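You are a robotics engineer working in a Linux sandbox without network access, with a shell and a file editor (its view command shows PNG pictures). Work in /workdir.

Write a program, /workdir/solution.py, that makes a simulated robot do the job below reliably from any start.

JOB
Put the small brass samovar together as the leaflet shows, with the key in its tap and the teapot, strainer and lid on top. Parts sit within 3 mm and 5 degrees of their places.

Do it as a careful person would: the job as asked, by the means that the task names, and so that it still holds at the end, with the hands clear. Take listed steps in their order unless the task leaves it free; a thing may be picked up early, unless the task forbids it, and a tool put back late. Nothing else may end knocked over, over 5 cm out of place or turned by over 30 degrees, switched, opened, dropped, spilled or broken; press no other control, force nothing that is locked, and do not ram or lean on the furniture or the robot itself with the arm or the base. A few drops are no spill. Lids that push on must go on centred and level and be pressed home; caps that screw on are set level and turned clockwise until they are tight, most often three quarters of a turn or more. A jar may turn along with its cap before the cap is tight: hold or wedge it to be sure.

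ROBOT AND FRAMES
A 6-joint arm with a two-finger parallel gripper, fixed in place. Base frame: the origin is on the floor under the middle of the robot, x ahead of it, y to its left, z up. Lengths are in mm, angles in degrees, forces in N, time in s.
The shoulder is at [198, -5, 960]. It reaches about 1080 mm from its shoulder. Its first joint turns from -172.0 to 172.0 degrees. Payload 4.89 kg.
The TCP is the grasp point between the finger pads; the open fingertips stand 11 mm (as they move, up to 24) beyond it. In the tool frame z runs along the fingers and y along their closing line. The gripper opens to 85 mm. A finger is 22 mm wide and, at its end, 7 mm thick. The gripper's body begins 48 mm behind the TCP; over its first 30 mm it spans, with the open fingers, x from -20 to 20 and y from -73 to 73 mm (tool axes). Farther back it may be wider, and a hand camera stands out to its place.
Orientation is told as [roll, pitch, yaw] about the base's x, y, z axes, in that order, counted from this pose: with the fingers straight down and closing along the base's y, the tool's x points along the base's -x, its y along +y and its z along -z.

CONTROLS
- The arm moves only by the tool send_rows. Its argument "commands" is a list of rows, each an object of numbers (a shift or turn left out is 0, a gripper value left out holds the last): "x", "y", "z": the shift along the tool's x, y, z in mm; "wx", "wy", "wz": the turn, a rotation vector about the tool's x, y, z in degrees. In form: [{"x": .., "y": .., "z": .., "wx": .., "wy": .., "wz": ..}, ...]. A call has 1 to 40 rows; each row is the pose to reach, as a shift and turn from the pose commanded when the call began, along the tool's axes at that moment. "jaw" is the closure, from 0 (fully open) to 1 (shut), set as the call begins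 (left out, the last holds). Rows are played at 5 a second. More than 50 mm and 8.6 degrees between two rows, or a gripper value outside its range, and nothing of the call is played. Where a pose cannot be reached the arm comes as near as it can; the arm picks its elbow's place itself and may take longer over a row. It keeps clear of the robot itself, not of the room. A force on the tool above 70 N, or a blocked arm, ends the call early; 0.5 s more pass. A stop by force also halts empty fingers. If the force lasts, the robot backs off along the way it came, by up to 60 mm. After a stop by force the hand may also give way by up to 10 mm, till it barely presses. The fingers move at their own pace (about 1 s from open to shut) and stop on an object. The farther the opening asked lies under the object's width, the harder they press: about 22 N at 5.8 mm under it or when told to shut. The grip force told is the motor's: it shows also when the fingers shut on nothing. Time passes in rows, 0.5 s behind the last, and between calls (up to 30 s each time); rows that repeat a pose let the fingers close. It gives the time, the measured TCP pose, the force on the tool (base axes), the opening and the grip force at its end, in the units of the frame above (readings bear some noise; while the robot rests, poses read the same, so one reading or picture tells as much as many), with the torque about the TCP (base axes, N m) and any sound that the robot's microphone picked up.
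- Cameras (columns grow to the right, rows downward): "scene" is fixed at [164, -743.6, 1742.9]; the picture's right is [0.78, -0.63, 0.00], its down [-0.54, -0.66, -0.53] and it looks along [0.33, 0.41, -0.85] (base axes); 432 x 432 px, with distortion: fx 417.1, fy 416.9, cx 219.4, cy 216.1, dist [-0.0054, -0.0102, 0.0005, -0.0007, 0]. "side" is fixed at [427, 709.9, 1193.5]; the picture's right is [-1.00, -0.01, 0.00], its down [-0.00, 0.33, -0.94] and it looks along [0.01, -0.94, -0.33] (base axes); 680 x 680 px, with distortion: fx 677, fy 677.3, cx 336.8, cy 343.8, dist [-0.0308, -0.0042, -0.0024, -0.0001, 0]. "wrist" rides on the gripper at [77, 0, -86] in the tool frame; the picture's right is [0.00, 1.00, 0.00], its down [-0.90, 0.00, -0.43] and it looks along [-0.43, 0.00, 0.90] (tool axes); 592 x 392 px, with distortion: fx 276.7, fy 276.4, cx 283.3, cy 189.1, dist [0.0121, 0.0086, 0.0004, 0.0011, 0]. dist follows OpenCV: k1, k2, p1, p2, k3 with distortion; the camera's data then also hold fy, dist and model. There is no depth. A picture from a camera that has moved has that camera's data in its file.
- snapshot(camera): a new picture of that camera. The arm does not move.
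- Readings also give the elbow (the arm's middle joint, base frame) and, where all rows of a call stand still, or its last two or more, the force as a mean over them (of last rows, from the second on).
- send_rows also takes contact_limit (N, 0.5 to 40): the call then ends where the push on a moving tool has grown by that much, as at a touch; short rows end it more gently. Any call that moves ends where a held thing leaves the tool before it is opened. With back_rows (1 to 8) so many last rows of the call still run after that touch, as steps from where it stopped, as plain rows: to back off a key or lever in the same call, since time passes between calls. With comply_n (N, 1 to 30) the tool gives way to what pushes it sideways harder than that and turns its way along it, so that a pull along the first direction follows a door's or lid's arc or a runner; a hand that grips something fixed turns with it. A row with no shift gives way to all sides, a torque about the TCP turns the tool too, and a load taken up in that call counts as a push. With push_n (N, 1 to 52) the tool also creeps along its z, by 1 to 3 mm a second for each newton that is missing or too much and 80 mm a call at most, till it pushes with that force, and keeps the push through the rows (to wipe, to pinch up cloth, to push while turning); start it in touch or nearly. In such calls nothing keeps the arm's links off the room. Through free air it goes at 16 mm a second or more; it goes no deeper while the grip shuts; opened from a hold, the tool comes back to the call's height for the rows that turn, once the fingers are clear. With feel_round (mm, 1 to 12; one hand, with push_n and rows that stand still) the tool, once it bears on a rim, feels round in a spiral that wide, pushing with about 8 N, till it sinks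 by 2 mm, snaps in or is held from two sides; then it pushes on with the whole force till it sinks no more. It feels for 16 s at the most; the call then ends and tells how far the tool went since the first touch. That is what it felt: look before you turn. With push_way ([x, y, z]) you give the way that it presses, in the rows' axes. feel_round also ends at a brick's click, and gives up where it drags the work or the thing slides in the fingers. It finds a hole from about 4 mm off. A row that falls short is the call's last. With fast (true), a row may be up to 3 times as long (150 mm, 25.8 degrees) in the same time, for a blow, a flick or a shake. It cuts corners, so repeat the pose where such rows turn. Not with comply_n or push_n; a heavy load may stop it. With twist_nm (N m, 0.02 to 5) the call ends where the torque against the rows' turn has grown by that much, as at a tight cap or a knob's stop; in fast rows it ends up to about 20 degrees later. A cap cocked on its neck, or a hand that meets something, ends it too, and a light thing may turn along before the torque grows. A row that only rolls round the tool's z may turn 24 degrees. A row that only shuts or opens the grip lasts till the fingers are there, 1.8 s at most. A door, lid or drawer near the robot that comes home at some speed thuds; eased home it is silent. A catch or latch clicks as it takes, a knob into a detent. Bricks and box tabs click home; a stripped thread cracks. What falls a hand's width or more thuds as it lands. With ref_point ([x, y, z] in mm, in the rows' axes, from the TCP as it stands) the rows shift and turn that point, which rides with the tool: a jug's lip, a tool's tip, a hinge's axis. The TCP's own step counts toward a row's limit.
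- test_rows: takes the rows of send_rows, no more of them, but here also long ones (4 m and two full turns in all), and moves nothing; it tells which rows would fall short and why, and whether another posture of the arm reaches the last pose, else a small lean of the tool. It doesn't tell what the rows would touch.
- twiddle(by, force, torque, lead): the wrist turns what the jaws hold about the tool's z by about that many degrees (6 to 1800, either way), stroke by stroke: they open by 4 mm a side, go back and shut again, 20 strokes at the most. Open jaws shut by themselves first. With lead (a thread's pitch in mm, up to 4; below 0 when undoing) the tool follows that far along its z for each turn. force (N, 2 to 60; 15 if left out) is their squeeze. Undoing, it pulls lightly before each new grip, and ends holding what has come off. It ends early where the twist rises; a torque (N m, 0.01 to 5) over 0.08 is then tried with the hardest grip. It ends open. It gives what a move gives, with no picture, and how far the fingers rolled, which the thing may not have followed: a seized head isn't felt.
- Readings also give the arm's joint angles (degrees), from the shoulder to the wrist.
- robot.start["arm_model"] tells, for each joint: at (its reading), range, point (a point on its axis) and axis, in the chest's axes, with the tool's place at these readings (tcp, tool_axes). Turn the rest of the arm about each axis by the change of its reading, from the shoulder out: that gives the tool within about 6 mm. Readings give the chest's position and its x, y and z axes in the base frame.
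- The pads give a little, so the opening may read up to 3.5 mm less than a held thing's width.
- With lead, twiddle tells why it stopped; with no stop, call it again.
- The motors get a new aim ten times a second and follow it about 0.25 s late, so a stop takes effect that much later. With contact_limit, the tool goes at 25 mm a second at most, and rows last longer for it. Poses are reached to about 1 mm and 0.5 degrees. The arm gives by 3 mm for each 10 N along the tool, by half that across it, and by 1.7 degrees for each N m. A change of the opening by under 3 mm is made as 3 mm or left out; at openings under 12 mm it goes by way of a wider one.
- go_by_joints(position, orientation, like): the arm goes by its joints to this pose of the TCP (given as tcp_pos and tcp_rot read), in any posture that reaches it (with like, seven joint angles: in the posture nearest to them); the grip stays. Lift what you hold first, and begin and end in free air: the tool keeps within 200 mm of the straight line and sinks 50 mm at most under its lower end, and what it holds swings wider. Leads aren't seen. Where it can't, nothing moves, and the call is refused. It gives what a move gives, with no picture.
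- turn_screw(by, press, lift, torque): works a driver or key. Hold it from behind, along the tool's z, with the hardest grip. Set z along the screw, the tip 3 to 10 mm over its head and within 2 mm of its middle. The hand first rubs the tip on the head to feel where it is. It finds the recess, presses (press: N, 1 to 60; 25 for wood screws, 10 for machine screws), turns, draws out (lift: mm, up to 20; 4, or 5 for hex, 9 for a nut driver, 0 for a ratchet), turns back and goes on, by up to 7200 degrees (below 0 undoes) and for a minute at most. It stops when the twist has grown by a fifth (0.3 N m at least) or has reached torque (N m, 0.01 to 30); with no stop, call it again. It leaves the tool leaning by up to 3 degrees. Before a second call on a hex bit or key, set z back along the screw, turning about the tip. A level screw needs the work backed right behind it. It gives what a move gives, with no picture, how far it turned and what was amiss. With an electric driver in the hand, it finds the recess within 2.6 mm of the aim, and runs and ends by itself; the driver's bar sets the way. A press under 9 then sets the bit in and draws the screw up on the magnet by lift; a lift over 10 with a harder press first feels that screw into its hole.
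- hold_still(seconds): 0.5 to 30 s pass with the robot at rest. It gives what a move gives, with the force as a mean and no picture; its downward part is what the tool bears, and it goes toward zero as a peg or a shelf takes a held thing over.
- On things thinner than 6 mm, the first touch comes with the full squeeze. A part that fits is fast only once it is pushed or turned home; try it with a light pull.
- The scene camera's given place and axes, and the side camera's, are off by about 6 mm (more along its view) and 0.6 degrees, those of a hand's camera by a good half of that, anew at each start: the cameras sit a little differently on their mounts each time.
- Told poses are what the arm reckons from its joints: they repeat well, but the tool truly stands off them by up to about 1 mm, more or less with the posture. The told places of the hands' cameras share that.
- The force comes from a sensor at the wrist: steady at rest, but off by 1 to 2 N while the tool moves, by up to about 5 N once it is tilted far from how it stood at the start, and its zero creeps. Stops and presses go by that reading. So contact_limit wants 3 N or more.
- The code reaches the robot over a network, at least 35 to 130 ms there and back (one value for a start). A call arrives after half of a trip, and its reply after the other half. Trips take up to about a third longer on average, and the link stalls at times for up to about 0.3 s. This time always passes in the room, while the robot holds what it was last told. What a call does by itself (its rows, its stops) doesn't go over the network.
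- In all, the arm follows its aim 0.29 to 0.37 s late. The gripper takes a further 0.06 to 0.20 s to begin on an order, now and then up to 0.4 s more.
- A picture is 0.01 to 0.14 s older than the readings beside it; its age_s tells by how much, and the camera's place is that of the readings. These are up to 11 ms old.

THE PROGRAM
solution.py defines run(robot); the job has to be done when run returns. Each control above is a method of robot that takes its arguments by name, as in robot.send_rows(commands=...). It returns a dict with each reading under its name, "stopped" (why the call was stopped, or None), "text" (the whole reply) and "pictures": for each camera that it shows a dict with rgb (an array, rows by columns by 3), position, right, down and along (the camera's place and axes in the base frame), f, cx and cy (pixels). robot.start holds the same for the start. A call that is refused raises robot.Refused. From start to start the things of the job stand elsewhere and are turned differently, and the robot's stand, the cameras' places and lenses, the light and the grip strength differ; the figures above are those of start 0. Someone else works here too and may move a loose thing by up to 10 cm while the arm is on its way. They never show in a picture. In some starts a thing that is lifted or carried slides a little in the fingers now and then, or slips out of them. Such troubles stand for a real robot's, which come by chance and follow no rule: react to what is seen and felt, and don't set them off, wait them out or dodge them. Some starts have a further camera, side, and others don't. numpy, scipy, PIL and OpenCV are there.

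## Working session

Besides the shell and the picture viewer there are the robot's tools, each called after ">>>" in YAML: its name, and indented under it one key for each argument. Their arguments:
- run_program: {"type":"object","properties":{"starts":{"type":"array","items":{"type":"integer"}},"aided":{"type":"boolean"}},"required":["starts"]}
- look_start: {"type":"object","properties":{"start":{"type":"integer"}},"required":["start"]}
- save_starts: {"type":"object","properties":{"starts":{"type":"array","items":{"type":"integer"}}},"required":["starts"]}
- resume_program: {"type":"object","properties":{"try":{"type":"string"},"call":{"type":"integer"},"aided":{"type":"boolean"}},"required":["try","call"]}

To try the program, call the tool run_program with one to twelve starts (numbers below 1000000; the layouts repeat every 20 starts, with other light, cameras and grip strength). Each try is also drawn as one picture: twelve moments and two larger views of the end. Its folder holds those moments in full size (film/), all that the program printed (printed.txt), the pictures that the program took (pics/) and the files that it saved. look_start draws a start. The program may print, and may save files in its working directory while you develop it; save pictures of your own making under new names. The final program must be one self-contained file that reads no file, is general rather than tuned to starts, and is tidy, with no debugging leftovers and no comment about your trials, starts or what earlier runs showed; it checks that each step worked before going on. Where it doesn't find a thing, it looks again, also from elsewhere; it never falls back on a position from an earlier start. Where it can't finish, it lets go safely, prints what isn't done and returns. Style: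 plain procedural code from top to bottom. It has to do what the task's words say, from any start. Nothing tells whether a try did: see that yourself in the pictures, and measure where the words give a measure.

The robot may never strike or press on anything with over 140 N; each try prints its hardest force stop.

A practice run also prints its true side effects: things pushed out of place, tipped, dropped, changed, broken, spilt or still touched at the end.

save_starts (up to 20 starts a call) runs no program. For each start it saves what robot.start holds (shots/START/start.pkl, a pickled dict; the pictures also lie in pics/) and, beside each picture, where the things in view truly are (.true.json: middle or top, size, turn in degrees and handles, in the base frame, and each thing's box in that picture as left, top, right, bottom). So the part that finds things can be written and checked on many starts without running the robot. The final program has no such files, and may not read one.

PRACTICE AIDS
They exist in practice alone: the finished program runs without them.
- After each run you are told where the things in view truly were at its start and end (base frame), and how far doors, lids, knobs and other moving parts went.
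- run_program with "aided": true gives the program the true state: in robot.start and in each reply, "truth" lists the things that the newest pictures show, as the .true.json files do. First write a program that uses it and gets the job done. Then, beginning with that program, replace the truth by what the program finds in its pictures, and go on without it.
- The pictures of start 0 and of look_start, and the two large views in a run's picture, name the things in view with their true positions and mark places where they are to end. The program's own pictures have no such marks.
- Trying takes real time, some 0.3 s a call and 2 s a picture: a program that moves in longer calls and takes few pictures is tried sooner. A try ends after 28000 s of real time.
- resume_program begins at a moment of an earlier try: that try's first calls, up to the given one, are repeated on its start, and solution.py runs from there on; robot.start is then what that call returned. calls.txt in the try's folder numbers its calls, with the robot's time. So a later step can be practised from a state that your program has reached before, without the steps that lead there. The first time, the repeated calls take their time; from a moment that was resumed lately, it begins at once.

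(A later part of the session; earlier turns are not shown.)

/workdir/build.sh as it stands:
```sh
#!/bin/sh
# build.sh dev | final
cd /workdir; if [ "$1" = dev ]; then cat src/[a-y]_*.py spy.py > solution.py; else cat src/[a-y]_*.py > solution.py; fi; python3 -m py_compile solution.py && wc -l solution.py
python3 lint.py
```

```bash
cd /workdir && ./build.sh final && wc -l solution.py && sed -n 1,420p solution.py
```

```text
1701 solution.py
dups [] unused []
unused local let_go {None}
long []
1701 solution.py
"""Assembles the small brass samovar as its leaflet shows.

Every part is modelled as a few turned (lathe) pieces. The hand camera finds the
parts by matching the models' outlines to its pictures, on the table, in the hand
and on the growing samovar. Lengths are in mm and poses are 4 x 4 matrices.
"""
from itertools import product

import cv2
import numpy as np
from scipy.sparse.csgraph import dijkstra
from scipy.spatial import cKDTree
from scipy.spatial.transform import Rotation

X, Y, UP = np.eye(3)
BOARD = 9.0  # thickness of the felt boards


# ---------------------------------------------------------------- geometry

def unit(v):
    v = np.asarray(v, float)
    return v / np.maximum(np.linalg.norm(v, axis=-1, keepdims=True), 1e-9)


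def frame(rot=np.eye(3), pos=(0, 0, 0)):
    pose = np.eye(4)
    pose[:3, :3], pose[:3, 3] = rot, pos
    return pose


def shift(*xyz):
    return frame(pos=np.ravel(xyz))


def turn(axis, degrees):
    return frame(Rotation.from_rotvec(unit(axis) * degrees, degrees=True).as_matrix())


def inverse(pose):
    return frame(pose[:3, :3].T, -pose[:3, :3].T @ pose[:3, 3])


def apply(pose, points):
    return np.asarray(points, float) @ pose[:3, :3].T + pose[:3, 3]


def angle(a, b):
    return np.degrees(np.arccos(np.clip(unit(a) @ unit(b), -1, 1)))


def wrap(degrees, period=360):
    return (degrees + period / 2) % period - period / 2


def heading(v):
    return np.degrees(np.arctan2(v[1], v[0]))


def swing(a, b):
    """The shortest rotation that takes direction a to direction b."""
    axis = np.cross(a, b)
    return turn(axis if np.linalg.norm(axis) > 1e-9 else np.cross(a, [1, 0.1, 0]), angle(a, b))


# ---------------------------------------------------------------- shapes

def lathe(colour, profile, origin=(0, 0, 0), axis=UP):
    """A turned piece. The profile runs anticlockwise; (r, z, 1) marks a crease that shows."""
    return [(colour, profile, shift(origin) @ swing(UP, axis))]


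def pipe(colour, *joints):
    """A bent rod through joints (x, y, z, radius)."""
    pieces = []
    for a, b in zip(np.array(joints[:-1], float), np.array(joints[1:], float)):
        length = np.linalg.norm(b[:3] - a[:3])
        pieces += lathe(colour, [(0, 0), (a[3], 0, -1), (b[3], length, -1), (0, length)], a[:3], b[:3] - a[:3])
    return pieces


PIECES = {
    "foot": lathe("brass", [
        (0, 0), (51.5, 0), (52.2, 5.8, 1), (47, 8.5), (44, 9), (29, 20), (24.5, 27), (25, 31), (30.3, 31),
        (31.2, 36, 1), (22.2, 36), (22.2, 41.5), (19.6, 46, 1), (0, 46)]),
    "grate": lathe("brass", [
        (22.8, 0, 1), (28.5, 0), (28.5, 3), (27, 6), (27, 20), (28.4, 22), (28.4, 26, 1), (22.2, 26), (22.2, 29.5),
        (19.6, 34), (17.8, 34, 1), (17.8, 30), (0, 30), (0, 28), (17.8, 28), (17.8, 22, 1), (22.8, 21)]),
    "boiler": lathe("brass", [
        (0, 0), (28.5, 0), (28.5, 5), (27, 8), (38.8, 17), (47.9, 28), (54, 39), (53.7, 43), (53.7, 91), (54.7, 94),
        (54.9, 104.8, 1), (51.1, 104.8, 1), (51, 40), (17.2, 40), (17.2, 140), (15.1, 140, 1), (15.1, 10), (0, 10)])
    + lathe("brass", [(0, 17), (6, 18), (7.5, 25), (8.5, 39), (9.1, 41.2, 1), (5.1, 41.2, 1), (5, 25), (0, 25)],
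            (0, -80, 0))
    + pipe("brass", (0, -50, 31, 5), (0, -73, 31, 5))
    + pipe("brass", (0, -87, 31, 4), (0, -95, 31, 4), (0, -99.5, 26, 4), (0, -102, 9, 4))
    + [piece for s in (-1, 1) for piece in
       lathe("wood", [(0, -18), (4.7, -18), (6.8, -10), (6.8, 10), (4.7, 18), (0, 18)], (79 * s, 0, 97), Y)
       + pipe("brass", (49 * s, 22, 77, 2.5), (68 * s, 22, 80, 2.5), (79 * s, 22, 97, 2.5))
       + pipe("brass", (49 * s, -22, 77, 2.5), (68 * s, -22, 80, 2.5), (79 * s, -22, 97, 2.5))],
    "key": lathe("brass", [
        (0, 0), (2.9, 0), (4.2, 3), (4, 17), (7.35, 17), (7.35, 20.1, 1), (4, 22.6), (3.5, 27), (0, 27)])
    + [piece for centre in ((-7.1, 0, 32.2), (7.1, 0, 32.2), (0, 0, 42.3)) for piece in
       lathe("brass", [(4.45, -2.1, 1), (7, -2.1, 1), (7, 2.1, 1), (4.45, 2.1, 1)], centre, Y)],
    "boiler lid": lathe("brass", [
        (47.7, 0), (50, 0), (51, 6), (55.7, 6.3), (56.3, 9.5, 1), (42.7, 16), (24.5, 21.5), (24.3, 27, 1),
        (18.6, 27, 1), (18.6, 20, -1), (47, 6)])
    + [piece for s in (-1, 1) for piece in
       lathe("wood", [(0, 20), (4.2, 20), (7.2, 26.5), (6.4, 33), (4.6, 38), (0, 38)], (42 * s, 0, 0))],
    "crown": lathe("brass", [
        (19.1, 0), (23.5, 0), (23.5, 3), (22.2, 6), (22, 17), (27.4, 25), (29.3, 33.5), (30.2, 36, 1), (27.1, 36, 1),
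        (25.4, 27), (19.3, 25.6)]),
    "teapot": lathe("pale", [
        (0, 0), (24.3, 0), (24.5, 9), (33.4, 15), (38.8, 23.6), (40.7, 32), (39.1, 41.4), (32.5, 51.4), (24, 56),
        (24.3, 64, 1), (21.2, 64, 1), (20.4, 55), (35, 35), (22, 12), (0, 12)])
    + pipe("pale", (-37, 0, 27, 7), (-50, 0, 33, 6), (-57, 0, 48, 4.5), (-69, 0, 63, 3.5))
    + pipe("pale", (30, 0, 51, 3.7), (47, 0, 57, 3.7), (57, 0, 52.5, 3.7), (60, 0, 43, 3.7), (55, 0, 33, 3.7),
           (38, 0, 25, 3.7)),
    "strainer": lathe("pale", [
        (0, 0), (16.7, 0), (19.6, 3.5), (19.8, 34), (24.2, 34), (24.7, 36, 1), (18.4, 36, 1), (18, 3), (0, 2)]),
    "teapot lid": lathe("pale", [
        (0, 8), (12.6, 8), (12.6, 0, 1), (15, 0), (16, 7), (24.7, 7), (25.2, 8.8), (17.4, 14.5), (6, 17), (0, 17)])
    + lathe("brass", [(0, 17), (4, 17), (6.9, 20.7), (7.1, 29), (3.8, 32), (0, 32)]),
    "holder": lathe("pine", [(0, 0), (13, 0), (13, 22, 1), (4.7, 22, 1), (4.7, 4), (0, 4)]),
}


def build_shape(pieces):
    """Samples a part's circles, its flanks and its skin, and fills a 1 mm grid with its body."""
    circles, flanks, skin, colours = [], [], [], []
    for colour, profile, place in pieces:
        corner = np.array([v[:2] for v in profile], float)
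        side = np.roll(corner, -1, 0) - corner
        normal = unit(side[:, ::-1] * [1, -1])
        rot = place[:3, :3]

        def around(r, spacing):
            phi = np.linspace(0, 2 * np.pi, max(6, int(2 * np.pi * r / spacing)), endpoint=False)
            return np.c_[np.cos(phi), np.sin(phi), 0 * phi] @ rot.T

        for k, (r, z) in enumerate(corner):
            mark = profile[k][2] if len(profile[k]) > 2 else 0
            convex = normal[k - 1] @ side[k] < 0
            if r > 0 and mark >= 0 and convex:
                out = around(r, np.clip(r / 12, 1.2, 4))
                circles.append(np.c_[apply(place, z * UP) + r * out, np.cross(rot[:, 2], out),
                                     normal[k - 1, 0] * out + normal[k - 1, 1] * rot[:, 2],
                                     normal[k, 0] * out + normal[k, 1] * rot[:, 2], np.full(len(out), mark)])
            count = max(1, round(np.linalg.norm(side[k]) / 3))
            for r, z in corner[k] + np.outer((np.arange(count) + 0.5) / count, side[k]):
                if r > 0:
                    flanks.append(np.r_[apply(place, z * UP), rot[:, 2], r, normal[k]])
                    out = around(r, 3.5)
                    skin.append(np.c_[apply(place, z * UP) + r * out, normal[k, 0] * out + normal[k, 1] * rot[:, 2]])
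                    colours += [colour] * len(out)
    circles, skin = np.vstack(circles), np.vstack(skin)
    cloud = np.vstack([circles[:, :3], skin[:, :3]])
    low = np.floor(cloud.min(0)) - 3
    body = np.zeros((np.ceil(cloud.max(0)) + 4 - low).astype(int), bool)
    for _, profile, place in pieces:
        corner = np.array([v[:2] for v in profile], float)
        z0, (radius, z1) = corner[:, 1].min() - 1, corner.max(0) + 1
        section = np.zeros((int(4 * (z1 - z0)) + 1, int(4 * radius) + 1), np.uint8)
        cv2.fillPoly(section, [np.int32(np.round(4 * (corner - [0, z0])))], 1)
        box = apply(place, [(x, y, z) for x in (-radius, radius) for y in (-radius, radius) for z in (z0, z1)]) - low
        span = [slice(max(0, int(a)), min(n, int(b) + 1)) for a, b, n in zip(box.min(0), box.max(0), body.shape)]
        local = apply(inverse(place), np.moveaxis(np.mgrid[tuple(span)], 0, -1) + low)
        row = np.clip(np.round(4 * (local[..., 2] - z0)), 0, section.shape[0] - 1).astype(int)
        col = np.clip(np.round(4 * np.hypot(local[..., 0], local[..., 1])), 0, section.shape[1] - 1).astype(int)
        body[tuple(span)] |= section[row, col] > 0
    sparse = cloud[np.unique(np.floor(cloud / 4), axis=0, return_index=True)[1]]
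    return dict(circles=circles, flanks=np.array(flanks), skin=skin, colours=np.array(colours), cloud=sparse,
                spacing=4, body=body, low=low, height=cloud[:, 2].max(), radius=np.hypot(*cloud[:, :2].T).max())


def build_leaflet(half=210, foot=96, ridge=39, height=265):
    """The leaflet stands like a tent; only its front is matched."""
    slope, normal = np.array([0, foot + ridge, height]), unit([0, -height, foot + ridge])
    corners = np.array([(-half, -foot, 0), (half, -foot, 0), (half, ridge, height), (-half, ridge, height)], float)
    edges = [np.r_[point, unit(b - a), normal, np.cross(unit(b - a), normal), 1]
             for a, b in zip(corners, np.roll(corners, -1, 0)) for point in np.linspace(a, b, 40)[1:-1]]
    front = np.array([(x, -foot, 0) + f * slope for x in np.linspace(-half, half, 43) for f in np.linspace(0, 1, 31)])
    back = front + np.outer(1 - front[:, 2] / height, (0, 2 * foot, 0))
    return dict(circles=np.array(edges), flanks=np.zeros((0, 9)), skin=np.c_[front, np.tile(normal, (len(front), 1))],
                colours=np.full(len(front), "pale"), cloud=np.vstack([front, back]), spacing=10,
                body=np.zeros((2, 2, 2), bool), low=np.zeros(3), height=height, radius=half)


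SHAPES = {name: build_shape(pieces) for name, pieces in PIECES.items()} | {"leaflet": build_leaflet()}
PERIOD = {"boiler": 360, "key": 180, "boiler lid": 180, "teapot": 360}  # of the parts that are not round
BODY_RADIUS = {"boiler": 57, "teapot": 42}  # beyond it lie the limbs that tell front from back


def outline(shape, eye):
    """Points, tangents and outward directions of the edges that face an eye (part's frame)."""
    c = shape["circles"]
    sight = unit(eye - c[:, :3])
    before, after = (sight * c[:, 6:9]).sum(1), (sight * c[:, 9:12]).sum(1)
    c = c[(before * after < 0) | ((c[:, 12] > 0) & (before > 0))]
    points, tangents, outward = [c[:, :3]], [c[:, 3:6]], [unit(c[:, 6:9] + c[:, 9:12])]
    f = shape["flanks"][np.abs(shape["flanks"][:, 7]) > 0.1]
    centre, axis, r, n_r, n_z = f[:, :3], f[:, 3:6], f[:, 6:7], f[:, 7:8], f[:, 8:9]
    along = ((eye - centre) * axis).sum(1, keepdims=True)
    across = eye - centre - along * axis
    cos = (r - n_z / n_r * along) / np.maximum(np.linalg.norm(across, axis=1, keepdims=True), 1e-6)
    keep = (np.abs(cos) < 0.95).ravel() & (n_r.ravel() > 0)
    for side in (-1, 1):
        out = cos * unit(across) + side * np.sqrt(np.maximum(0, 1 - cos ** 2)) * np.cross(axis, unit(across))
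        points.append((centre + r * out)[keep])
        tangents.append((n_r * axis - n_z * out)[keep])
        outward.append((n_r * out + n_z * axis)[keep])
    return np.vstack(points), np.vstack(tangents), np.vstack(outward)


def hidden_by_part(shape, points, eye):
    """Which sight lines from points to an eye pass through a part (all in the part's frame)."""
    size = np.array(shape["body"].shape)
    start, way = points - shape["low"], unit(eye - points) + 1e-9
    ends = np.stack([-start / way, (size - 1 - start) / way])
    near, far = np.maximum(ends.min(0).max(1), 1.5), ends.max(0).min(1)
    hidden, crossing = np.zeros(len(points), bool), far > near
    if crossing.any():
        steps = np.minimum(near[crossing, None] + np.arange(0, (far - near).max(), 1.2), far[crossing, None])
        cell = (start[crossing, None] + steps[..., None] * way[crossing, None] + 0.5).astype(np.int32)
        hidden[crossing] = shape["body"][cell[..., 0], cell[..., 1], cell[..., 2]].any(1)
    return hidden


# ---------------------------------------------------------------- the robot's own shape

TOLD_MOUNT = shift(76.8, 0, -86.2) @ turn(UP, 90) @ turn(X, -25.5)


def tip_reach(opening):
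    """How far the fingertips stand beyond the TCP."""
    return np.sqrt(57.5 ** 2 - (opening / 2 - 5.7) ** 2) - 33


def hand_boxes(opening):
    """Fingers, links, palm and camera as boxes (low corner, high corner) in the tool frame."""
    h, tip = opening / 2, tip_reach(opening)
    finger = np.array([[(-11, h, tip - 38), (11, h + 7.5, tip)],
                       [(-7.5, h + 7, tip - 38), (7.5, h + 14.5, tip - 6)],
                       [(-14, h, tip - 46), (14, h + 22, tip - 35)],
                       [(-18, h, tip - 58), (18, h + 33, tip - 42)],
                       [(-20, min(h, 6), -95), (20, max(h + 33, 63), tip - 55)]])
    other = np.sort(finger * [1, -1, 1], axis=1)
    return np.concatenate([finger, other, [[(-38, -43, -150), (38, 43, -70)], [(30, -30, -150), (102, 30, -70)]]])


def hidden_by_hand(opening, points, eye):
    """Which sight lines from points to the hand's camera pass the fingers (tool frame)."""
    boxes = hand_boxes(opening)[:-1] + np.array([-1.0, 1.0])[:, None] * [0.8, 0.2, 0.8]
    ends = (boxes[None] - points[:, None, None]) / (eye - points + 1e-9)[:, None, None]
    return (np.maximum(ends.min(2).max(2), 0) < np.minimum(ends.max(2).min(2), 1)).any(1)


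def arm_posture(tool, shoulder):
    """Shoulder-to-wrist span, wrist roll and its zero direction, and the links as (from, to, radius)."""
    way = tool[:3, 2]
    knuckle = tool[:3, 3] - 242 * way
    flat = knuckle - shoulder
    pan = np.arctan2(flat[1], flat[0]) - np.arcsin(min(1, 134 / max(np.hypot(*flat[:2]), 1)))
    ahead, left = np.array([np.cos(pan), np.sin(pan), 0]), np.array([-np.sin(pan), np.cos(pan), 0])
    zero = unit(np.cross(left, way))
    wrist = knuckle + 100 * zero
    x, z = (wrist - shoulder) @ ahead, wrist[2] - shoulder[2]
    span = np.hypot(x, z)
    rise = np.arctan2(z, x) + np.arccos(np.clip((span ** 2 + 425 ** 2 - 392 ** 2) / (2 * 425 * span), -1, 1))
    elbow = shoulder + 425 * (np.cos(rise) * ahead + np.sin(rise) * UP)
    roll = np.degrees(np.arctan2(np.cross(zero, tool[:3, 0]) @ way, zero @ tool[:3, 0]))
    links = [(knuckle + 95 * way, knuckle - 25 * way, 48), (knuckle, wrist + 25 * zero, 48),
             (wrist, wrist - 150 * left, 48), (wrist - 127 * left, elbow + 7 * left, 48),
             (elbow - 10 * left, elbow + 165 * left, 66), (elbow + 138 * left, shoulder + 138 * left, 62)]
    return span, roll, zero, links


# ---------------------------------------------------------------- pictures and pose fitting

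def camera_pose(picture):
    axes = Rotation.from_matrix(np.c_[picture["right"], picture["down"], picture["along"]])
    return frame(axes.as_matrix(), picture["position"])


def make_view(picture, told_mount, opening):
    """An undistorted hand-camera picture with the tool pose at which it was taken."""
    lens = np.array([[picture["f"], 0, picture["cx"]], [0, picture.get("fy", picture["f"]), picture["cy"]], [0, 0, 1]])
    image = np.asarray(picture["rgb"], np.float32)
    grid = cv2.initUndistortRectifyMap(lens, np.array(picture.get("dist", np.zeros(5)), float), None, lens,
                                       image.shape[1::-1], cv2.CV_32FC1)
    image = cv2.remap(image, *grid, cv2.INTER_CUBIC, borderMode=cv2.BORDER_REPLICATE)
    image = cv2.GaussianBlur(image, (0, 0), 0.6)
    dy, dx = np.gradient(image, axis=(0, 1))
    xx, yy, xy = (dx * dx).sum(2), (dy * dy).sum(2), (dx * dy).sum(2)
    edges = np.dstack([xx - yy, 2 * xy]) / (xx + yy + 9 ** 2)[..., None]  # edge directions as doubled angles
    return dict(image=image, edges=edges, focal=lens[[0, 1], [0, 1]], middle=lens[:2, 2],
                tool=camera_pose(picture) @ inverse(told_mount), opening=opening)


def sample(image, pixels):
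    return cv2.remap(image, np.float32(pixels), None, cv2.INTER_LINEAR)


def project(view, in_camera):
    return in_camera[..., :2] / np.maximum(in_camera[..., 2:], 1) * view["focal"] + view["middle"]


def in_picture(view, pixels, border):
    return ((pixels > border) & (pixels < np.array(view["image"].shape[1::-1]) - 1 - border)).all(-1)


def in_sight(view, mount, points, blockers):
    """Which points (base frame) the camera sees past the fingers and the given (name, pose) parts."""
    camera = view["tool"] @ mount
    seen = in_picture(view, project(view, apply(inverse(camera), points)), 6)
    seen &= ~hidden_by_hand(view["opening"], apply(inverse(view["tool"]), points), mount[:3, 3])
    for name, pose in blockers:
        if seen.any():
            back = inverse(pose)
            seen[seen] = ~hidden_by_part(SHAPES[name], apply(back, points[seen]), apply(back, camera[:3, 3]))
    return seen


def visible_edges(view, mount, name, pose, blockers):
    """The part's edge points and tangents (its own frame) that show in a view."""
    points, tangents, outward = outline(SHAPES[name], apply(inverse(pose) @ view["tool"], mount[:3, 3]))
    seen = in_sight(view, mount, apply(pose, points + 1.1 * outward), [(name, pose), *blockers])
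    return points[seen], tangents[seen]


def edge_pixels(view, to_camera, points, tangents):
    pixels = project(view, apply(to_camera, points))
    along = unit(project(view, apply(to_camera, points + 0.1 * tangents)) - pixels)
    return pixels, along[:, ::-1] * [1, -1]


def nearest_edges(view, pixels, normals, reach):
    """Offset along each normal to the likeliest colour step within reach, and the step's strength."""
    steps = np.arange(-reach - 1, reach + 1.1, 0.5)
    line = pixels[:, None] + steps[:, None] * normals[:, None]
    profile = 0
    for aside in (-1.2, 0, 1.2):
        where = np.float32(line + aside * (normals[:, ::-1] * [1, -1])[:, None])
        profile += cv2.remap(view["image"], where, None, cv2.INTER_LINEAR, borderMode=cv2.BORDER_REPLICATE) / 3
    slope = np.linalg.norm(profile[:, 2:] - profile[:, :-2], axis=2)
    left, mid, right = slope[:, :-2], slope[:, 1:-1], slope[:, 2:]
    merit = ((mid >= left) & (mid > right)) * mid / (mid + 25) * np.exp(-(steps[2:-2] / reach) ** 2)
    rows, best = np.arange(len(pixels)), merit.argmax(1)
    left, mid, right = left[rows, best], mid[rows, best], right[rows, best]
    offset = steps[2:-2][best] + np.clip(0.25 * (right - left) / np.maximum(2 * mid - left - right, 1e-3), -0.25, 0.25)
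    return offset, np.where(merit[rows, best] > 0, mid ** 2 / (mid ** 2 + 8 ** 2), 0)


def edge_scores(view, pixels, normals, shifts):
    """How well an outline lies on the picture's edges under each of the shifts."""
    doubled = np.c_[normals[:, 0] ** 2 - normals[:, 1] ** 2, 2 * normals[:, 0] * normals[:, 1]]
    found = sample(view["edges"], np.float32(shifts)[:, None] + np.float32(pixels))
    return found.reshape(len(shifts), -1) @ np.float32(doubled).ravel() / len(pixels)


def common_shift(view, pixels, normals, reach):
    """Like nearest_edges, but the whole outline moves as one."""
    shifts = np.mgrid[-reach:reach + 1, -reach:reach + 1].reshape(2, -1).T
    scores = edge_scores(view, pixels, normals, shifts)
    best = (scores - 0.1 * ((shifts / reach) ** 2).sum(1) * scores.max()).argmax()
    return normals @ shifts[best], np.full(len(pixels), max(scores[best], 0) ** 2)


def nudge(step):
    return frame(Rotation.from_rotvec(step[3:]).as_matrix(), step[:3])


def pose_error(pose, reference):
    """Shift and rotation vector (radians) from reference to pose, in the reference's frame."""
    change = inverse(reference) @ pose
    return np.r_[change[:3, 3], Rotation.from_matrix(change[:3, :3]).as_rotvec()]


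def edge_equations(view, mount, pose, points, tangents, reach):
    """Edge offsets in pixels, their strengths, and their derivatives by the part's and the camera's pose."""
    to_camera = inverse(view["tool"] @ mount) @ pose
    pixels, normals = edge_pixels(view, to_camera, points, tangents)
    offset, strength = (common_shift if reach > 6 else nearest_edges)(view, pixels, normals, reach)
    p = apply(to_camera, points)
    pull = normals * view["focal"] / p[:, 2:]
    pull = np.c_[pull, -(pull * p[:, :2]).sum(1) / p[:, 2]]
    local = pull @ to_camera[:3, :3]
    return offset, strength, np.c_[local, np.cross(points, local), -pull, -np.cross(p, pull)]


def fit_pose(views, mount, name, pose, slack=(20, 20), blockers=(), reaches=(5, 4, 3, 2.5, 2, 1.5, 1.5),
             about=np.eye(4), free_mount=False):
    """Moves a part's model (and on request the camera's mount) until its edges lie on those in the views.

    slack tells how far the given pose is trusted, as (mm, degrees) or as six values along and about the
    axes of the frame "about" on the part. Returns the pose, each view's share of matching edges, and the mount.
    """
    slack = np.repeat(slack, 6 // len(slack)) * np.repeat([1, np.pi / 180], 3)
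    trust = np.r_[slack, [5] * 3, [0.012] * 3] ** -2.0
    pose, back = pose @ about, inverse(about)
    first_pose, first_mount, count = pose, mount, 12 if free_mount else 6
    for k, reach in enumerate(reaches):
        if k % 3 == 0:
            edges = [visible_edges(view, mount, name, pose @ back, blockers) for view in views]
        normal, right = np.diag(trust), -trust * np.r_[pose_error(pose, first_pose), pose_error(mount, first_mount)]
        matches = np.full(len(views), np.nan)
        for i, (view, (points, tangents)) in enumerate(zip(views, edges)):
            if len(points) >= 12:
                offset, weight, slopes = edge_equations(
                    view, mount, pose, apply(back, points), tangents @ about[:3, :3], reach)
                matches[i] = np.mean(weight * np.exp(-(offset / 0.9) ** 2))
                if reach <= 6:
                    weight = weight / (1 + (offset / (0.35 * reach)) ** 2) ** 2
                normal = normal + slopes.T @ (slopes * weight[:, None])
                right = right + slopes.T @ (weight * offset)
        step = np.linalg.solve(normal[:count, :count], right[:count])
        pose = pose @ nudge(step[:6])
        if free_mount:
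            mount = mount @ nudge(step[6:])
    return pose @ back, matches, mount
```

```bash
cd /workdir && sed -n 420,850p solution.py
```

```text
def best_fit(views, mount, name, poses, slack, **options):
    """Fits the part from each of the poses. Returns the best pose and its matches (0 where it doesn't show)."""
    fits = [fit_pose(views, mount, name, pose, slack, **options)[:2] for pose in poses]
    return max(((pose, np.nan_to_num(matches)) for pose, matches in fits), key=lambda fit: fit[1].sum())


# ---------------------------------------------------------------- finding things

WORK_AREA = np.array([(220, -900), (1000, 480)])  # the corners of all that is searched
LEANS = {"grate": 15, "boiler lid": 9, "crown": 18, "teapot": 20, "strainer": 20, "teapot lid": 22}  # on a board's edge


def plane_points(corners, z, step):
    x, y = np.mgrid[corners[0][0]:corners[1][0]:step, corners[0][1]:corners[1][1]:step]
    return np.dstack([x, y, np.full(x.shape, float(z))])


def seen_at(s, view, image, points):
    """Samples an image that belongs to a view where it shows the points (rows by columns by 3)."""
    return sample(image, project(view, apply(inverse(view["tool"] @ s["mount"]), points)))


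def cloth_colour(s, views):
    """The green cloth's colour, by which the light's cast is taken out."""
    points = plane_points(WORK_AREA, s["table"], 8)
    logs = np.log(np.vstack([seen_at(s, v, np.maximum(v["image"], 0), points).reshape(-1, 3) for v in views]) + 10)
    return np.median(logs[logs[:, 1] - (logs[:, 0] + logs[:, 2]) / 2 > 0.11], 0)


def clues(s, view, known):
    """A view's edges and colours, blanked where the hand and the known (name, pose) things show."""
    height, width = view["image"].shape[:2]
    rays = (np.dstack(np.meshgrid(np.arange(2, width, 4), np.arange(2, height, 4))) - view["middle"]) / view["focal"]
    points = apply(s["mount"], 300 * np.dstack([rays, np.ones(rays.shape[:2])])).reshape(-1, 3)
    taken = cv2.resize(np.uint8(hidden_by_hand(view["opening"], points, s["mount"][:3, 3])).reshape(rays.shape[:2]),
                       (width, height), interpolation=cv2.INTER_NEAREST)
    for name, pose in known:
        points = apply(inverse(view["tool"] @ s["mount"]) @ pose, SHAPES[name]["cloud"])
        points = points[points[:, 2] > 30]
        pixels = project(view, points)
        inside = in_picture(view, pixels, -20)
        sizes = 0.7 * SHAPES[name]["spacing"] * view["focal"][0] / points[inside, 2] + 1.5
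        for pixel, size in zip(np.round(pixels[inside]).astype(int).tolist(), sizes.astype(int).tolist()):
            cv2.circle(taken, pixel, size, 1, -1)
    free = np.float32(taken == 0)
    logs = np.log(np.maximum(view["image"], 0) + 10) - np.float32(s["cloth"])
    red, blue = logs[..., 0] - logs[..., 1], logs[..., 2] - logs[..., 1]

    def near(r, b, spread, burnt=np.zeros(3, bool)):
        """Likeness to a colour. A burnt-out channel may truly be brighter than it shows."""
        misses = [miss * ~np.where(miss < 0, burnt[..., k], burnt[..., 1]) for k, miss in ((0, red - r), (2, blue - b))]
        return free * np.exp(-(misses[0] ** 2 + misses[1] ** 2) / spread ** 2)

    return dict(view, free=free, edges=view["edges"] * free[..., None], cloth=near(0, 0, 0.07),
                brass=free * np.clip((-blue - 0.08) / 0.15, 0, 1) * (red > 0.1), wood=near(0.45, -0.03, 0.14),
                pale=near(0.205, 0.085, 0.055, view["image"] > 243), pine=near(0.3, -0.02, 0.09))


def colour_map(s, views, colour, points):
    """How well the views agree that the points have a colour."""
    return (sum(seen_at(s, view, view[colour], points) for view in views)
            / (sum(seen_at(s, view, view["free"], points) for view in views) + 0.3))


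def bare_cloth(s, views):
    """Where the bare cloth shows, as rows of x, y and the distance to anything else."""
    points = plane_points(WORK_AREA, s["table"], 8)
    share = cv2.medianBlur(colour_map(s, [clues(s, view, []) for view in views], "cloth", points), 3)
    margin = 8 * cv2.distanceTransform(np.pad(np.uint8(share > 0.35), 1), cv2.DIST_L2, 5)[1:-1, 1:-1]
    return np.c_[points[margin > 12][:, :2], margin[margin > 12]]


def inside_cloth(s, point):
    return cv2.pointPolygonTest(s["cloth outline"], (float(point[0]), float(point[1])), True)


def likely_spots(s, views, name, count):
    """Where on the table most of a part's colour shows."""
    shape = SHAPES[name]
    height = min(shape["height"], 1.5 * shape["radius"]) if name in s["fallen"] else shape["height"]
    points = plane_points(WORK_AREA, s["table"] + BOARD / 2 + 0.7 * height, 4)
    found = colour_map(s, views, shape["colours"][0], points)
    size = min(shape["radius"], 50) / 4
    found = cv2.GaussianBlur(found, (0, 0), 0.6 * size)
    peaks = (found == cv2.dilate(found, np.ones((2 * int(size) + 1,) * 2))) & (found > 0.06)
    spots = points[peaks][np.argsort(-found[peaks])]
    return [spot[:2] for spot in spots if inside_cloth(s, spot) > -4][:count]


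def search(s, views, name, poses, radius, step):
    """Shifts each pose, within radius, to where edges and colours suit it. Returns (score, pose), best first."""
    shape = SHAPES[name]
    shifts = plane_points([(-radius, -radius), (radius + 0.1, radius + 0.1)], 0, step).reshape(-1, 1, 3)
    found = []
    for pose in poses:
        edge, colour = np.zeros((2, len(shifts))), np.zeros((2, len(shifts)))
        for view in views:
            to_camera = inverse(view["tool"] @ s["mount"]) @ pose
            if not in_picture(view, project(view, to_camera[:3, 3]), -1.2 * (radius + shape["radius"])):
                continue
            eye, skin = inverse(to_camera)[:3, 3], shape["skin"]
            points, tangents, outward = outline(shape, eye)
            rim = np.arange(0, len(points), 1 + len(points) // 200)
            rim = rim[~hidden_by_part(shape, (points + 1.1 * outward)[rim], eye)]
            top = np.flatnonzero((skin[:, 3:] @ unit(eye) > 0.5) & (skin[:, 3:] @ pose[2, :3] > 0.2))
            top = top[::1 + len(top) // 100]
            top = top[~hidden_by_part(shape, skin[top, :3] + skin[top, 3:], eye)]
            if min(len(rim), len(top)) < 3:
                continue
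            n = edge_pixels(view, to_camera, points[rim], tangents[rim])[1]
            doubled = np.c_[n[:, 0] ** 2 - n[:, 1] ** 2, 2 * n[:, 0] * n[:, 1]]
            where = project(view, np.float32(apply(to_camera, np.vstack([points[rim], skin[top, :3]])))
                            + np.float32(shifts @ (pose[:3, :3] @ to_camera[:3, :3].T)))
            free, on_rim, on_top = sample(view["free"], where), where[:, :len(rim)], where[:, len(rim):]
            edge += (sample(view["edges"], on_rim) * doubled).sum(2).mean(1), free[:, :len(rim)].mean(1)
            tints = shape["colours"][top]
            colour += (sum(sample(view[tint], on_top[:, tints == tint]).sum(1) for tint in set(tints)) / len(top),
                       free[:, len(rim):].mean(1))
        scores = edge[0] / (edge[1] + 0.4) * colour[0] / (colour[1] + 0.4)
        found.append((scores.max(), shift(shifts[scores.argmax()]) @ pose))
    return ranked(found)


def ranked(found):
    return sorted(found, key=lambda item: -item[0])


def softened(views, point, blur):
    """The views with their edges blurred by so many mm at a point."""
    return [dict(view, edges=cv2.GaussianBlur(view["edges"], (0, 0), blur * view["focal"][0] / max(
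        100, np.linalg.norm(apply(view["tool"], TOLD_MOUNT[:3, 3]) - point)))) for view in views]


def spun(pose, angles):
    return [pose @ turn(UP, yaw) for yaw in angles]


def leaned(pose, height, lean, count):
    """The pose, leaned to all sides about a point on its axis."""
    return [pose @ shift(height * UP) @ turn((np.cos(a), np.sin(a), 0), lean) @ shift(-height * UP)
            for a in np.arange(count) * 2 * np.pi / count]


def support(s, views, name, pose, beyond=0):
    """How many of a part's edge points (beyond a radius) lie on edges in the views, less a share of all that show."""
    total = 0
    for view in views:
        points, tangents = visible_edges(view, s["mount"], name, pose, neighbours(s, name, pose))
        chosen = np.hypot(*points[:, :2].T) >= beyond
        if chosen.any():
            offset, weight, _ = edge_equations(view, s["mount"], pose, points[chosen], tangents[chosen], 1.5)
            total += np.sum(weight * np.exp(-(offset / 0.9) ** 2) - (0.2 if beyond else 0.35))
    return total


def refine(s, views, name, poses, slack):
    """The best fit from the poses, tried again from other leans and turns. Returns pose and matches."""
    blockers = neighbours(s, name, poses[0])

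    def best(starts, beyond=0):
        fits = [best_fit(views, s["mount"], name, [start], slack, blockers=blockers) for start in starts]
        return max(fits, key=lambda fit: support(s, views, name, fit[0])
                   + (3 * support(s, views, name, fit[0], beyond) if beyond else 0))

    pose, matches = best(poses)
    for lean in (6, 11):
        if name in LEANS and 0.2 < matches.max() and matches[matches > 0].min() < 0.6:
            pose, matches = best([pose, *leaned(pose, 0.8 * SHAPES[name]["height"], lean, 5)])
    if name in PERIOD and matches.max() > 0.2:
        poses = spun(pose, np.arange(0, PERIOD[name], 12 if name == "key" else 4))
        turned = search(s, softened(views, pose[:3, 3], 1.1), name, poses, 0, 1)[0][1]
        pose, matches = best([pose, *spun(turned, range(0, PERIOD[name], 180))], BODY_RADIUS.get(name, 0))
    return pose, matches


def middle(name, pose):
    return apply(pose, SHAPES[name]["height"] / 2 * UP)


def bottom(name, pose):
    return apply(pose, SHAPES[name]["cloud"])[:, 2].min()


def laid_down(s, name, turned, spot):
    """The pose of a part that is turned so and rests on the cloth with its middle over a spot."""
    return shift(*(spot[:2] - middle(name, turned)[:2]), s["table"] - bottom(name, turned)) @ turned


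def distinct(found, name, count):
    """The best few of the ranked poses that differ from each other."""
    poses = []
    for _, pose in found:
        if len(poses) < count and all(angle(pose[:3, 2], other[:3, 2]) > 14
                                      or name in PERIOD and angle(pose[:3, 0], other[:3, 0]) > 25 for other in poses):
            poses.append(pose)
    return poses


def tumbled_poses(s, views, name, spot, radius, floor):
    """The likeliest poses of a part that lies any way up near a spot, about so high over the table."""
    size, centre = SHAPES[name]["radius"] ** 0.5 / 5, SHAPES[name]["height"] / 2
    poses = [shift(floor * UP) @ laid_down(s, name, turn(UP, yaw) @ turn(X, tilt) @ turn(UP, spin), spot)
             for tilt in range(0, 181, 20) for spin in range(0, PERIOD.get(name, 1), 45)
             for yaw in np.linspace(0, 360, 1 + int(17 * np.sin(np.radians(tilt))), endpoint=False)]
    found = search(s, softened(views, spot, 2.4 * size), name, poses, radius + 6 * size, 3 * size)
    for count, lean, blur in ((14, 10, 1.5), (8, 5, 1)):
        poses = [shift(z * UP) @ turned for pose in distinct(found, name, count) for z in (-lean / 2.5, 0, lean / 2.5)
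                 for turned in [pose, *leaned(pose, centre, lean, 6), *spun(pose, (-1.5 * lean, 1.5 * lean))]]
        found = search(s, softened(views, spot, blur * size), name, poses, 4 * blur * size, blur * size)
    return distinct(found, name, 5)


def standing_poses(s, views, name, pose, radius):
    """The likeliest poses of a part that stands near a pose: on the cloth, on a board or on its edge."""
    turns = spun(turn(UP, heading(pose[:3, 0])), range(0, 180, 20) if name == "key" else [0])
    poses = [shift(z * UP) @ laid_down(s, name, turned, middle(name, pose)) for turned in turns
             for z in ([0] if name == "foot" else [0, BOARD])]
    if name in LEANS:
        poses += leaned(shift(6 * UP) @ poses[0], SHAPES[name]["height"] / 2, LEANS[name], 8)
    return search(s, softened(views, pose[:3, 3], 1.1), name, poses, radius, 2)


def settle(s, views, name, pose, radius):
    """Searches for a part that rests on the table near a pose, and fits it there. Returns pose and matches."""
    found = standing_poses(s, views, name, pose, radius)
    poses = [pose for score, pose in found[:3] if score > 0.04]
    if name in s["fallen"]:
        poses += tumbled_poses(s, views, name, middle(name, pose), radius, BOARD / 2)
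    if not poses:
        return found[0][1], np.zeros(len(views))
    return refine(s, views, name, poses, (5, 8) if name in LEANS or name in s["fallen"] else (5, 5, 5, 1, 1, 10))


def collides(s, name, pose):
    """Whether a part in this pose would take the place of other things."""
    return np.mean(obstacles(s, [name]).query(apply(pose, SHAPES[name]["cloud"]))[0] < 3.5) > 0.12


def others(s, name):
    return [(other, pose) for other, pose in s["poses"].items() if other != name]


def neighbours(s, name, pose):
    return [(other, place) for other, place in others(s, name)
            if np.linalg.norm((place - pose)[:2, 3]) < SHAPES[other]["radius"] + 130]


def detect(s, views, name):
    """The likeliest poses of a part anywhere on the table, best first, as (score, pose)."""
    views, shape = [clues(s, view, others(s, name)) for view in views], SHAPES[name]
    poses = [settle(s, views, name, shift(*spot, s["table"]), 10 + 2 * round(min(shape["radius"], 60) / 8))[0]
             for spot in likely_spots(s, views, name, 4 if shape["radius"] > 20 else 8)]
    return search(s, views, name, [pose for pose in poses if not collides(s, name, pose)], 0, 1)


def detect_leaflet(s, views):
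    views = [clues(s, view, []) for view in views]
    poses = [shift(x, y, s["table"]) @ turn(UP, yaw) for x in (850, 1050) for y in (-450, -250, -50)
             for yaw in range(-120, -59, 5)]
    score, pose = search(s, softened(views, poses[0][:3, 3], 5), "leaflet", poses, 100, 10)[0]
    pose = fit_pose(views, s["mount"], "leaflet", pose, (20, 20, 3, 1, 1, 10), reaches=(10, 6, 6, 4, 3, 3))[0]
    return score, pose


# ---------------------------------------------------------------- moving the arm

CARRY_HEIGHT = 34  # of a carried part's bottom over the table
TRAVEL_HEIGHT = 107  # of the empty hand's TCP


class GiveUp(Exception):
    """A step that cannot be carried out, but may be begun afresh."""


class Halt(Exception):
    """A trouble after which it is not safe to go on."""


def note(s, reply):
    """Keeps a reply's readings. Tool poses are reckoned in the frame of the camera's told places."""
    rot = Rotation.from_euler("xyz", reply["tcp_rot"], degrees=True).as_matrix() @ np.diag([-1.0, 1, -1])
    s.update(reply=reply, tool=frame(rot, reply["tcp_pos"] + s["offset"]), opening=max(0.0, reply["grip_width"]))
    return reply


def snapshot(s):
    view = make_view(s["robot"].snapshot(camera="wrist")["pictures"]["wrist"], TOLD_MOUNT, s["opening"])
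    s["offset"] = s["offset"] + 0.6 * (view["tool"] - s["tool"])[:3, 3]
    s.update(tool=view["tool"], view=view)
    return view


def tool_pose(s, position, way, roll):
    """The tool pose with the fingers along way and the wrist rolled to the given reading."""
    zero = arm_posture(frame(np.c_[way, way, way], position), s["shoulder"])[2]
    x = turn(way, roll)[:3, :3] @ zero
    return frame(np.c_[x, np.cross(way, x), way], position)


def reachable(s, tool):
    span, roll = arm_posture(tool, s["shoulder"])[:2]
    return 230 < span < 806 and abs(roll) < 166 and tool[2, 2] < -0.3


def between(s, start, end, share):
    """A pose on the straight line between two; the wrist rolls the way that stays within its range."""
    first, last = (arm_posture(pose, s["shoulder"])[1] for pose in (start, end))
    mix = start + share * (end - start)
    return tool_pose(s, mix[:3, 3], unit(mix[:3, 2]), first + share * (last - first))


def leg(s, start, end, pace=40, spin=8):
    """Poses along a straight line, at most pace mm and spin degrees apart."""
    rough = [between(s, start, end, share) for share in np.linspace(0, 1, 5)]
    rate = 4.2 * max(np.degrees(np.linalg.norm(pose_error(a, b)[3:])) for a, b in zip(rough, rough[1:]))
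    count = int(max(np.linalg.norm((end - start)[:3, 3]) / pace, rate / spin)) + 1
    return [between(s, start, end, (k + 1) / count) for k in range(count)]


def move(s, *goals, pace=45, spin=8, opening=None, rest=0, **options):
    """Goes through the goals in straight lines. Returns why it stopped early, or None."""
    poses = []
    for start, end in zip((s["tool"], *goals), goals):
        poses += leg(s, start, end, pace, spin)
        if np.linalg.norm((end - start)[:3, 3]) > 15 or angle(start[:3, 0], end[:3, 0]) > 5:
            poses.append(end)
    poses += [goals[-1]] * rest
    if opening is not None:
        options["jaw"] = float(np.clip(1 - opening / 85, 0, 1))
    while poses:
        steps = [pose_error(pose, s["tool"]) for pose in poses[:40]]
        count = next((k for k, step in enumerate(steps) if k and np.linalg.norm(step[3:]) > 2.9), len(steps))
        rows = [dict(zip(("x", "y", "z", "wx", "wy", "wz"), map(float, np.r_[step[:3], np.degrees(step[3:])])))
                for step in steps[:count]]
        reply = note(s, s["robot"].send_rows(commands=rows, **options))
        if reply["stopped"]:
            return reply["stopped"]
        if np.linalg.norm((poses[count - 1] - s["tool"])[:3, 3]) > 12:
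            return "fell short"
        poses = poses[count:]
        if poses:
            poses = leg(s, s["tool"], poses[0], pace, spin)[:-1] + poses
    return None


def move_exactly(s, goal):
    for _ in range(3):
        stopped = move(s, goal, pace=20, spin=5, rest=2)
        if stopped or np.linalg.norm(pose_error(s["tool"], goal) * [1, 1, 1, 60, 60, 60]) < 0.4:
            return stopped
    return None


def set_jaws(s, opening):
    note(s, s["robot"].send_rows(commands=[{}, {}], jaw=float(np.clip(1 - opening / 85, 0, 1))))


def obstacles(s, skip=()):
    """All that is known to stand on the table, as a tree of points."""
    clouds = [apply(pose, SHAPES[name]["cloud"]) for name, pose in s["poses"].items() if name not in skip]
    return cKDTree(np.vstack(clouds + [np.zeros((1, 3))]))


def box_gap(points, boxes):
    """The least distance of points from boxes; negative inside."""
    if not len(points):
        return np.inf
    excess = np.maximum(boxes[None, :, 0] - points[:, None], points[:, None] - boxes[None, :, 1])
    return (np.linalg.norm(np.maximum(excess, 0), axis=2) + np.minimum(excess.max(2), 0)).min()


def lowest(tool, boxes):
    return tool[2, 3] + np.minimum(boxes[:, 0] * tool[2, :3], boxes[:, 1] * tool[2, :3]).sum(1).min()


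def clearance(s, tree, tool, opening, load=None):
    """The gap, up to 40 mm, that hand, arm and load (points in the tool frame) leave to the things around."""
    boxes = hand_boxes(opening)
    near = apply(inverse(tool), tree.data[tree.query_ball_point(apply(tool, (0, 0, -65)), 180)].reshape(-1, 3))
    near = near[(np.abs(near - [30, 0, -62]) < [112, 116, 128]).all(1)]
    gaps = [40, box_gap(near, boxes), lowest(tool, boxes[boxes[:, 1, 2] < 0]) - s["table"] - BOARD]
    for a, b, radius in arm_posture(tool, s["shoulder"])[3]:
        nearest = tree.query(np.linspace(a, b, 10), distance_upper_bound=radius + 50)[0].min()
        gaps.append(min(nearest, min(a[2], b[2]) - s["table"] - BOARD) - radius - 6)
    if load is not None:
        points = apply(tool, load)
        gaps += [tree.query(points, distance_upper_bound=40)[0].min() - 1, points[:, 2].min() - s["table"] - BOARD]
    return min(gaps)


def held_points(s):
    """The room that the held part takes, in the tool frame, with how far it may have sagged."""
    if not s["held"]:
        return None
    cloud = SHAPES[s["held"][0]]["cloud"]
    points = apply(s["held"][1], cloud[::1 + len(cloud) // 500])
    return np.vstack([points, points - s["sag"] * s["tool"][2, :3]]) if s["sag"] else points


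def hub(s, tool):
    """Over which spot the held part's middle is, or else the TCP, with the tool in a pose."""
    return (middle(s["held"][0], tool @ s["held"][1]) if s["held"] else tool[:3, 3])[:2]


def within_reach(s, tool):
    """The pose, drawn in toward the shoulder as far as the arm needs."""
    inward = unit((s["shoulder"] - tool[:3, 3]) * [1, 1, 0])
    for _ in range(40):
        if arm_posture(tool, s["shoulder"])[0] > 800:
            tool = shift(8 * inward) @ tool
    return tool


def route(s, tree, goal, opening, corners=()):
    """Way points to the goal, past the corners, at the lowest level that is clear. Empty if there is none."""
    load, start = held_points(s), s["tool"]
    ends = [(pose[:3, 3], clearance(s, tree, pose, opening, load) - 2) for pose in (start, goal)]
    shortest = min(225, *(arm_posture(pose, s["shoulder"])[0] - 5 for pose in (start, goal)))
    low, high = sorted((start[2, 3], goal[2, 3]))
    least = TRAVEL_HEIGHT if load is None else CARRY_HEIGHT + max(-(load @ pose[2, :3]).min() for pose in (start, goal))
    plain = np.linalg.norm(pose_error(goal, start) * [1, 1, 1, 200, 200, 0]) < 130
    least = low if plain else max(low, s["table"] + least)
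    levels = np.r_[least:high:35, max(least, high) + np.r_[0:100:20, 100:440:40]]
    track = np.vstack([hub(s, start), *corners, hub(s, goal)])
    shares = np.cumsum(np.linalg.norm(np.diff(track, axis=0), axis=1) + 1)
    turning = [between(s, start, goal, share) for share in shares[:-1] / shares[-1]]

    def passes(pose, margin):
        needed = min(margin, *(gap + 0.1 * max(0, np.linalg.norm(pose[:3, 3] - end) - 90) for end, gap in ends))
```

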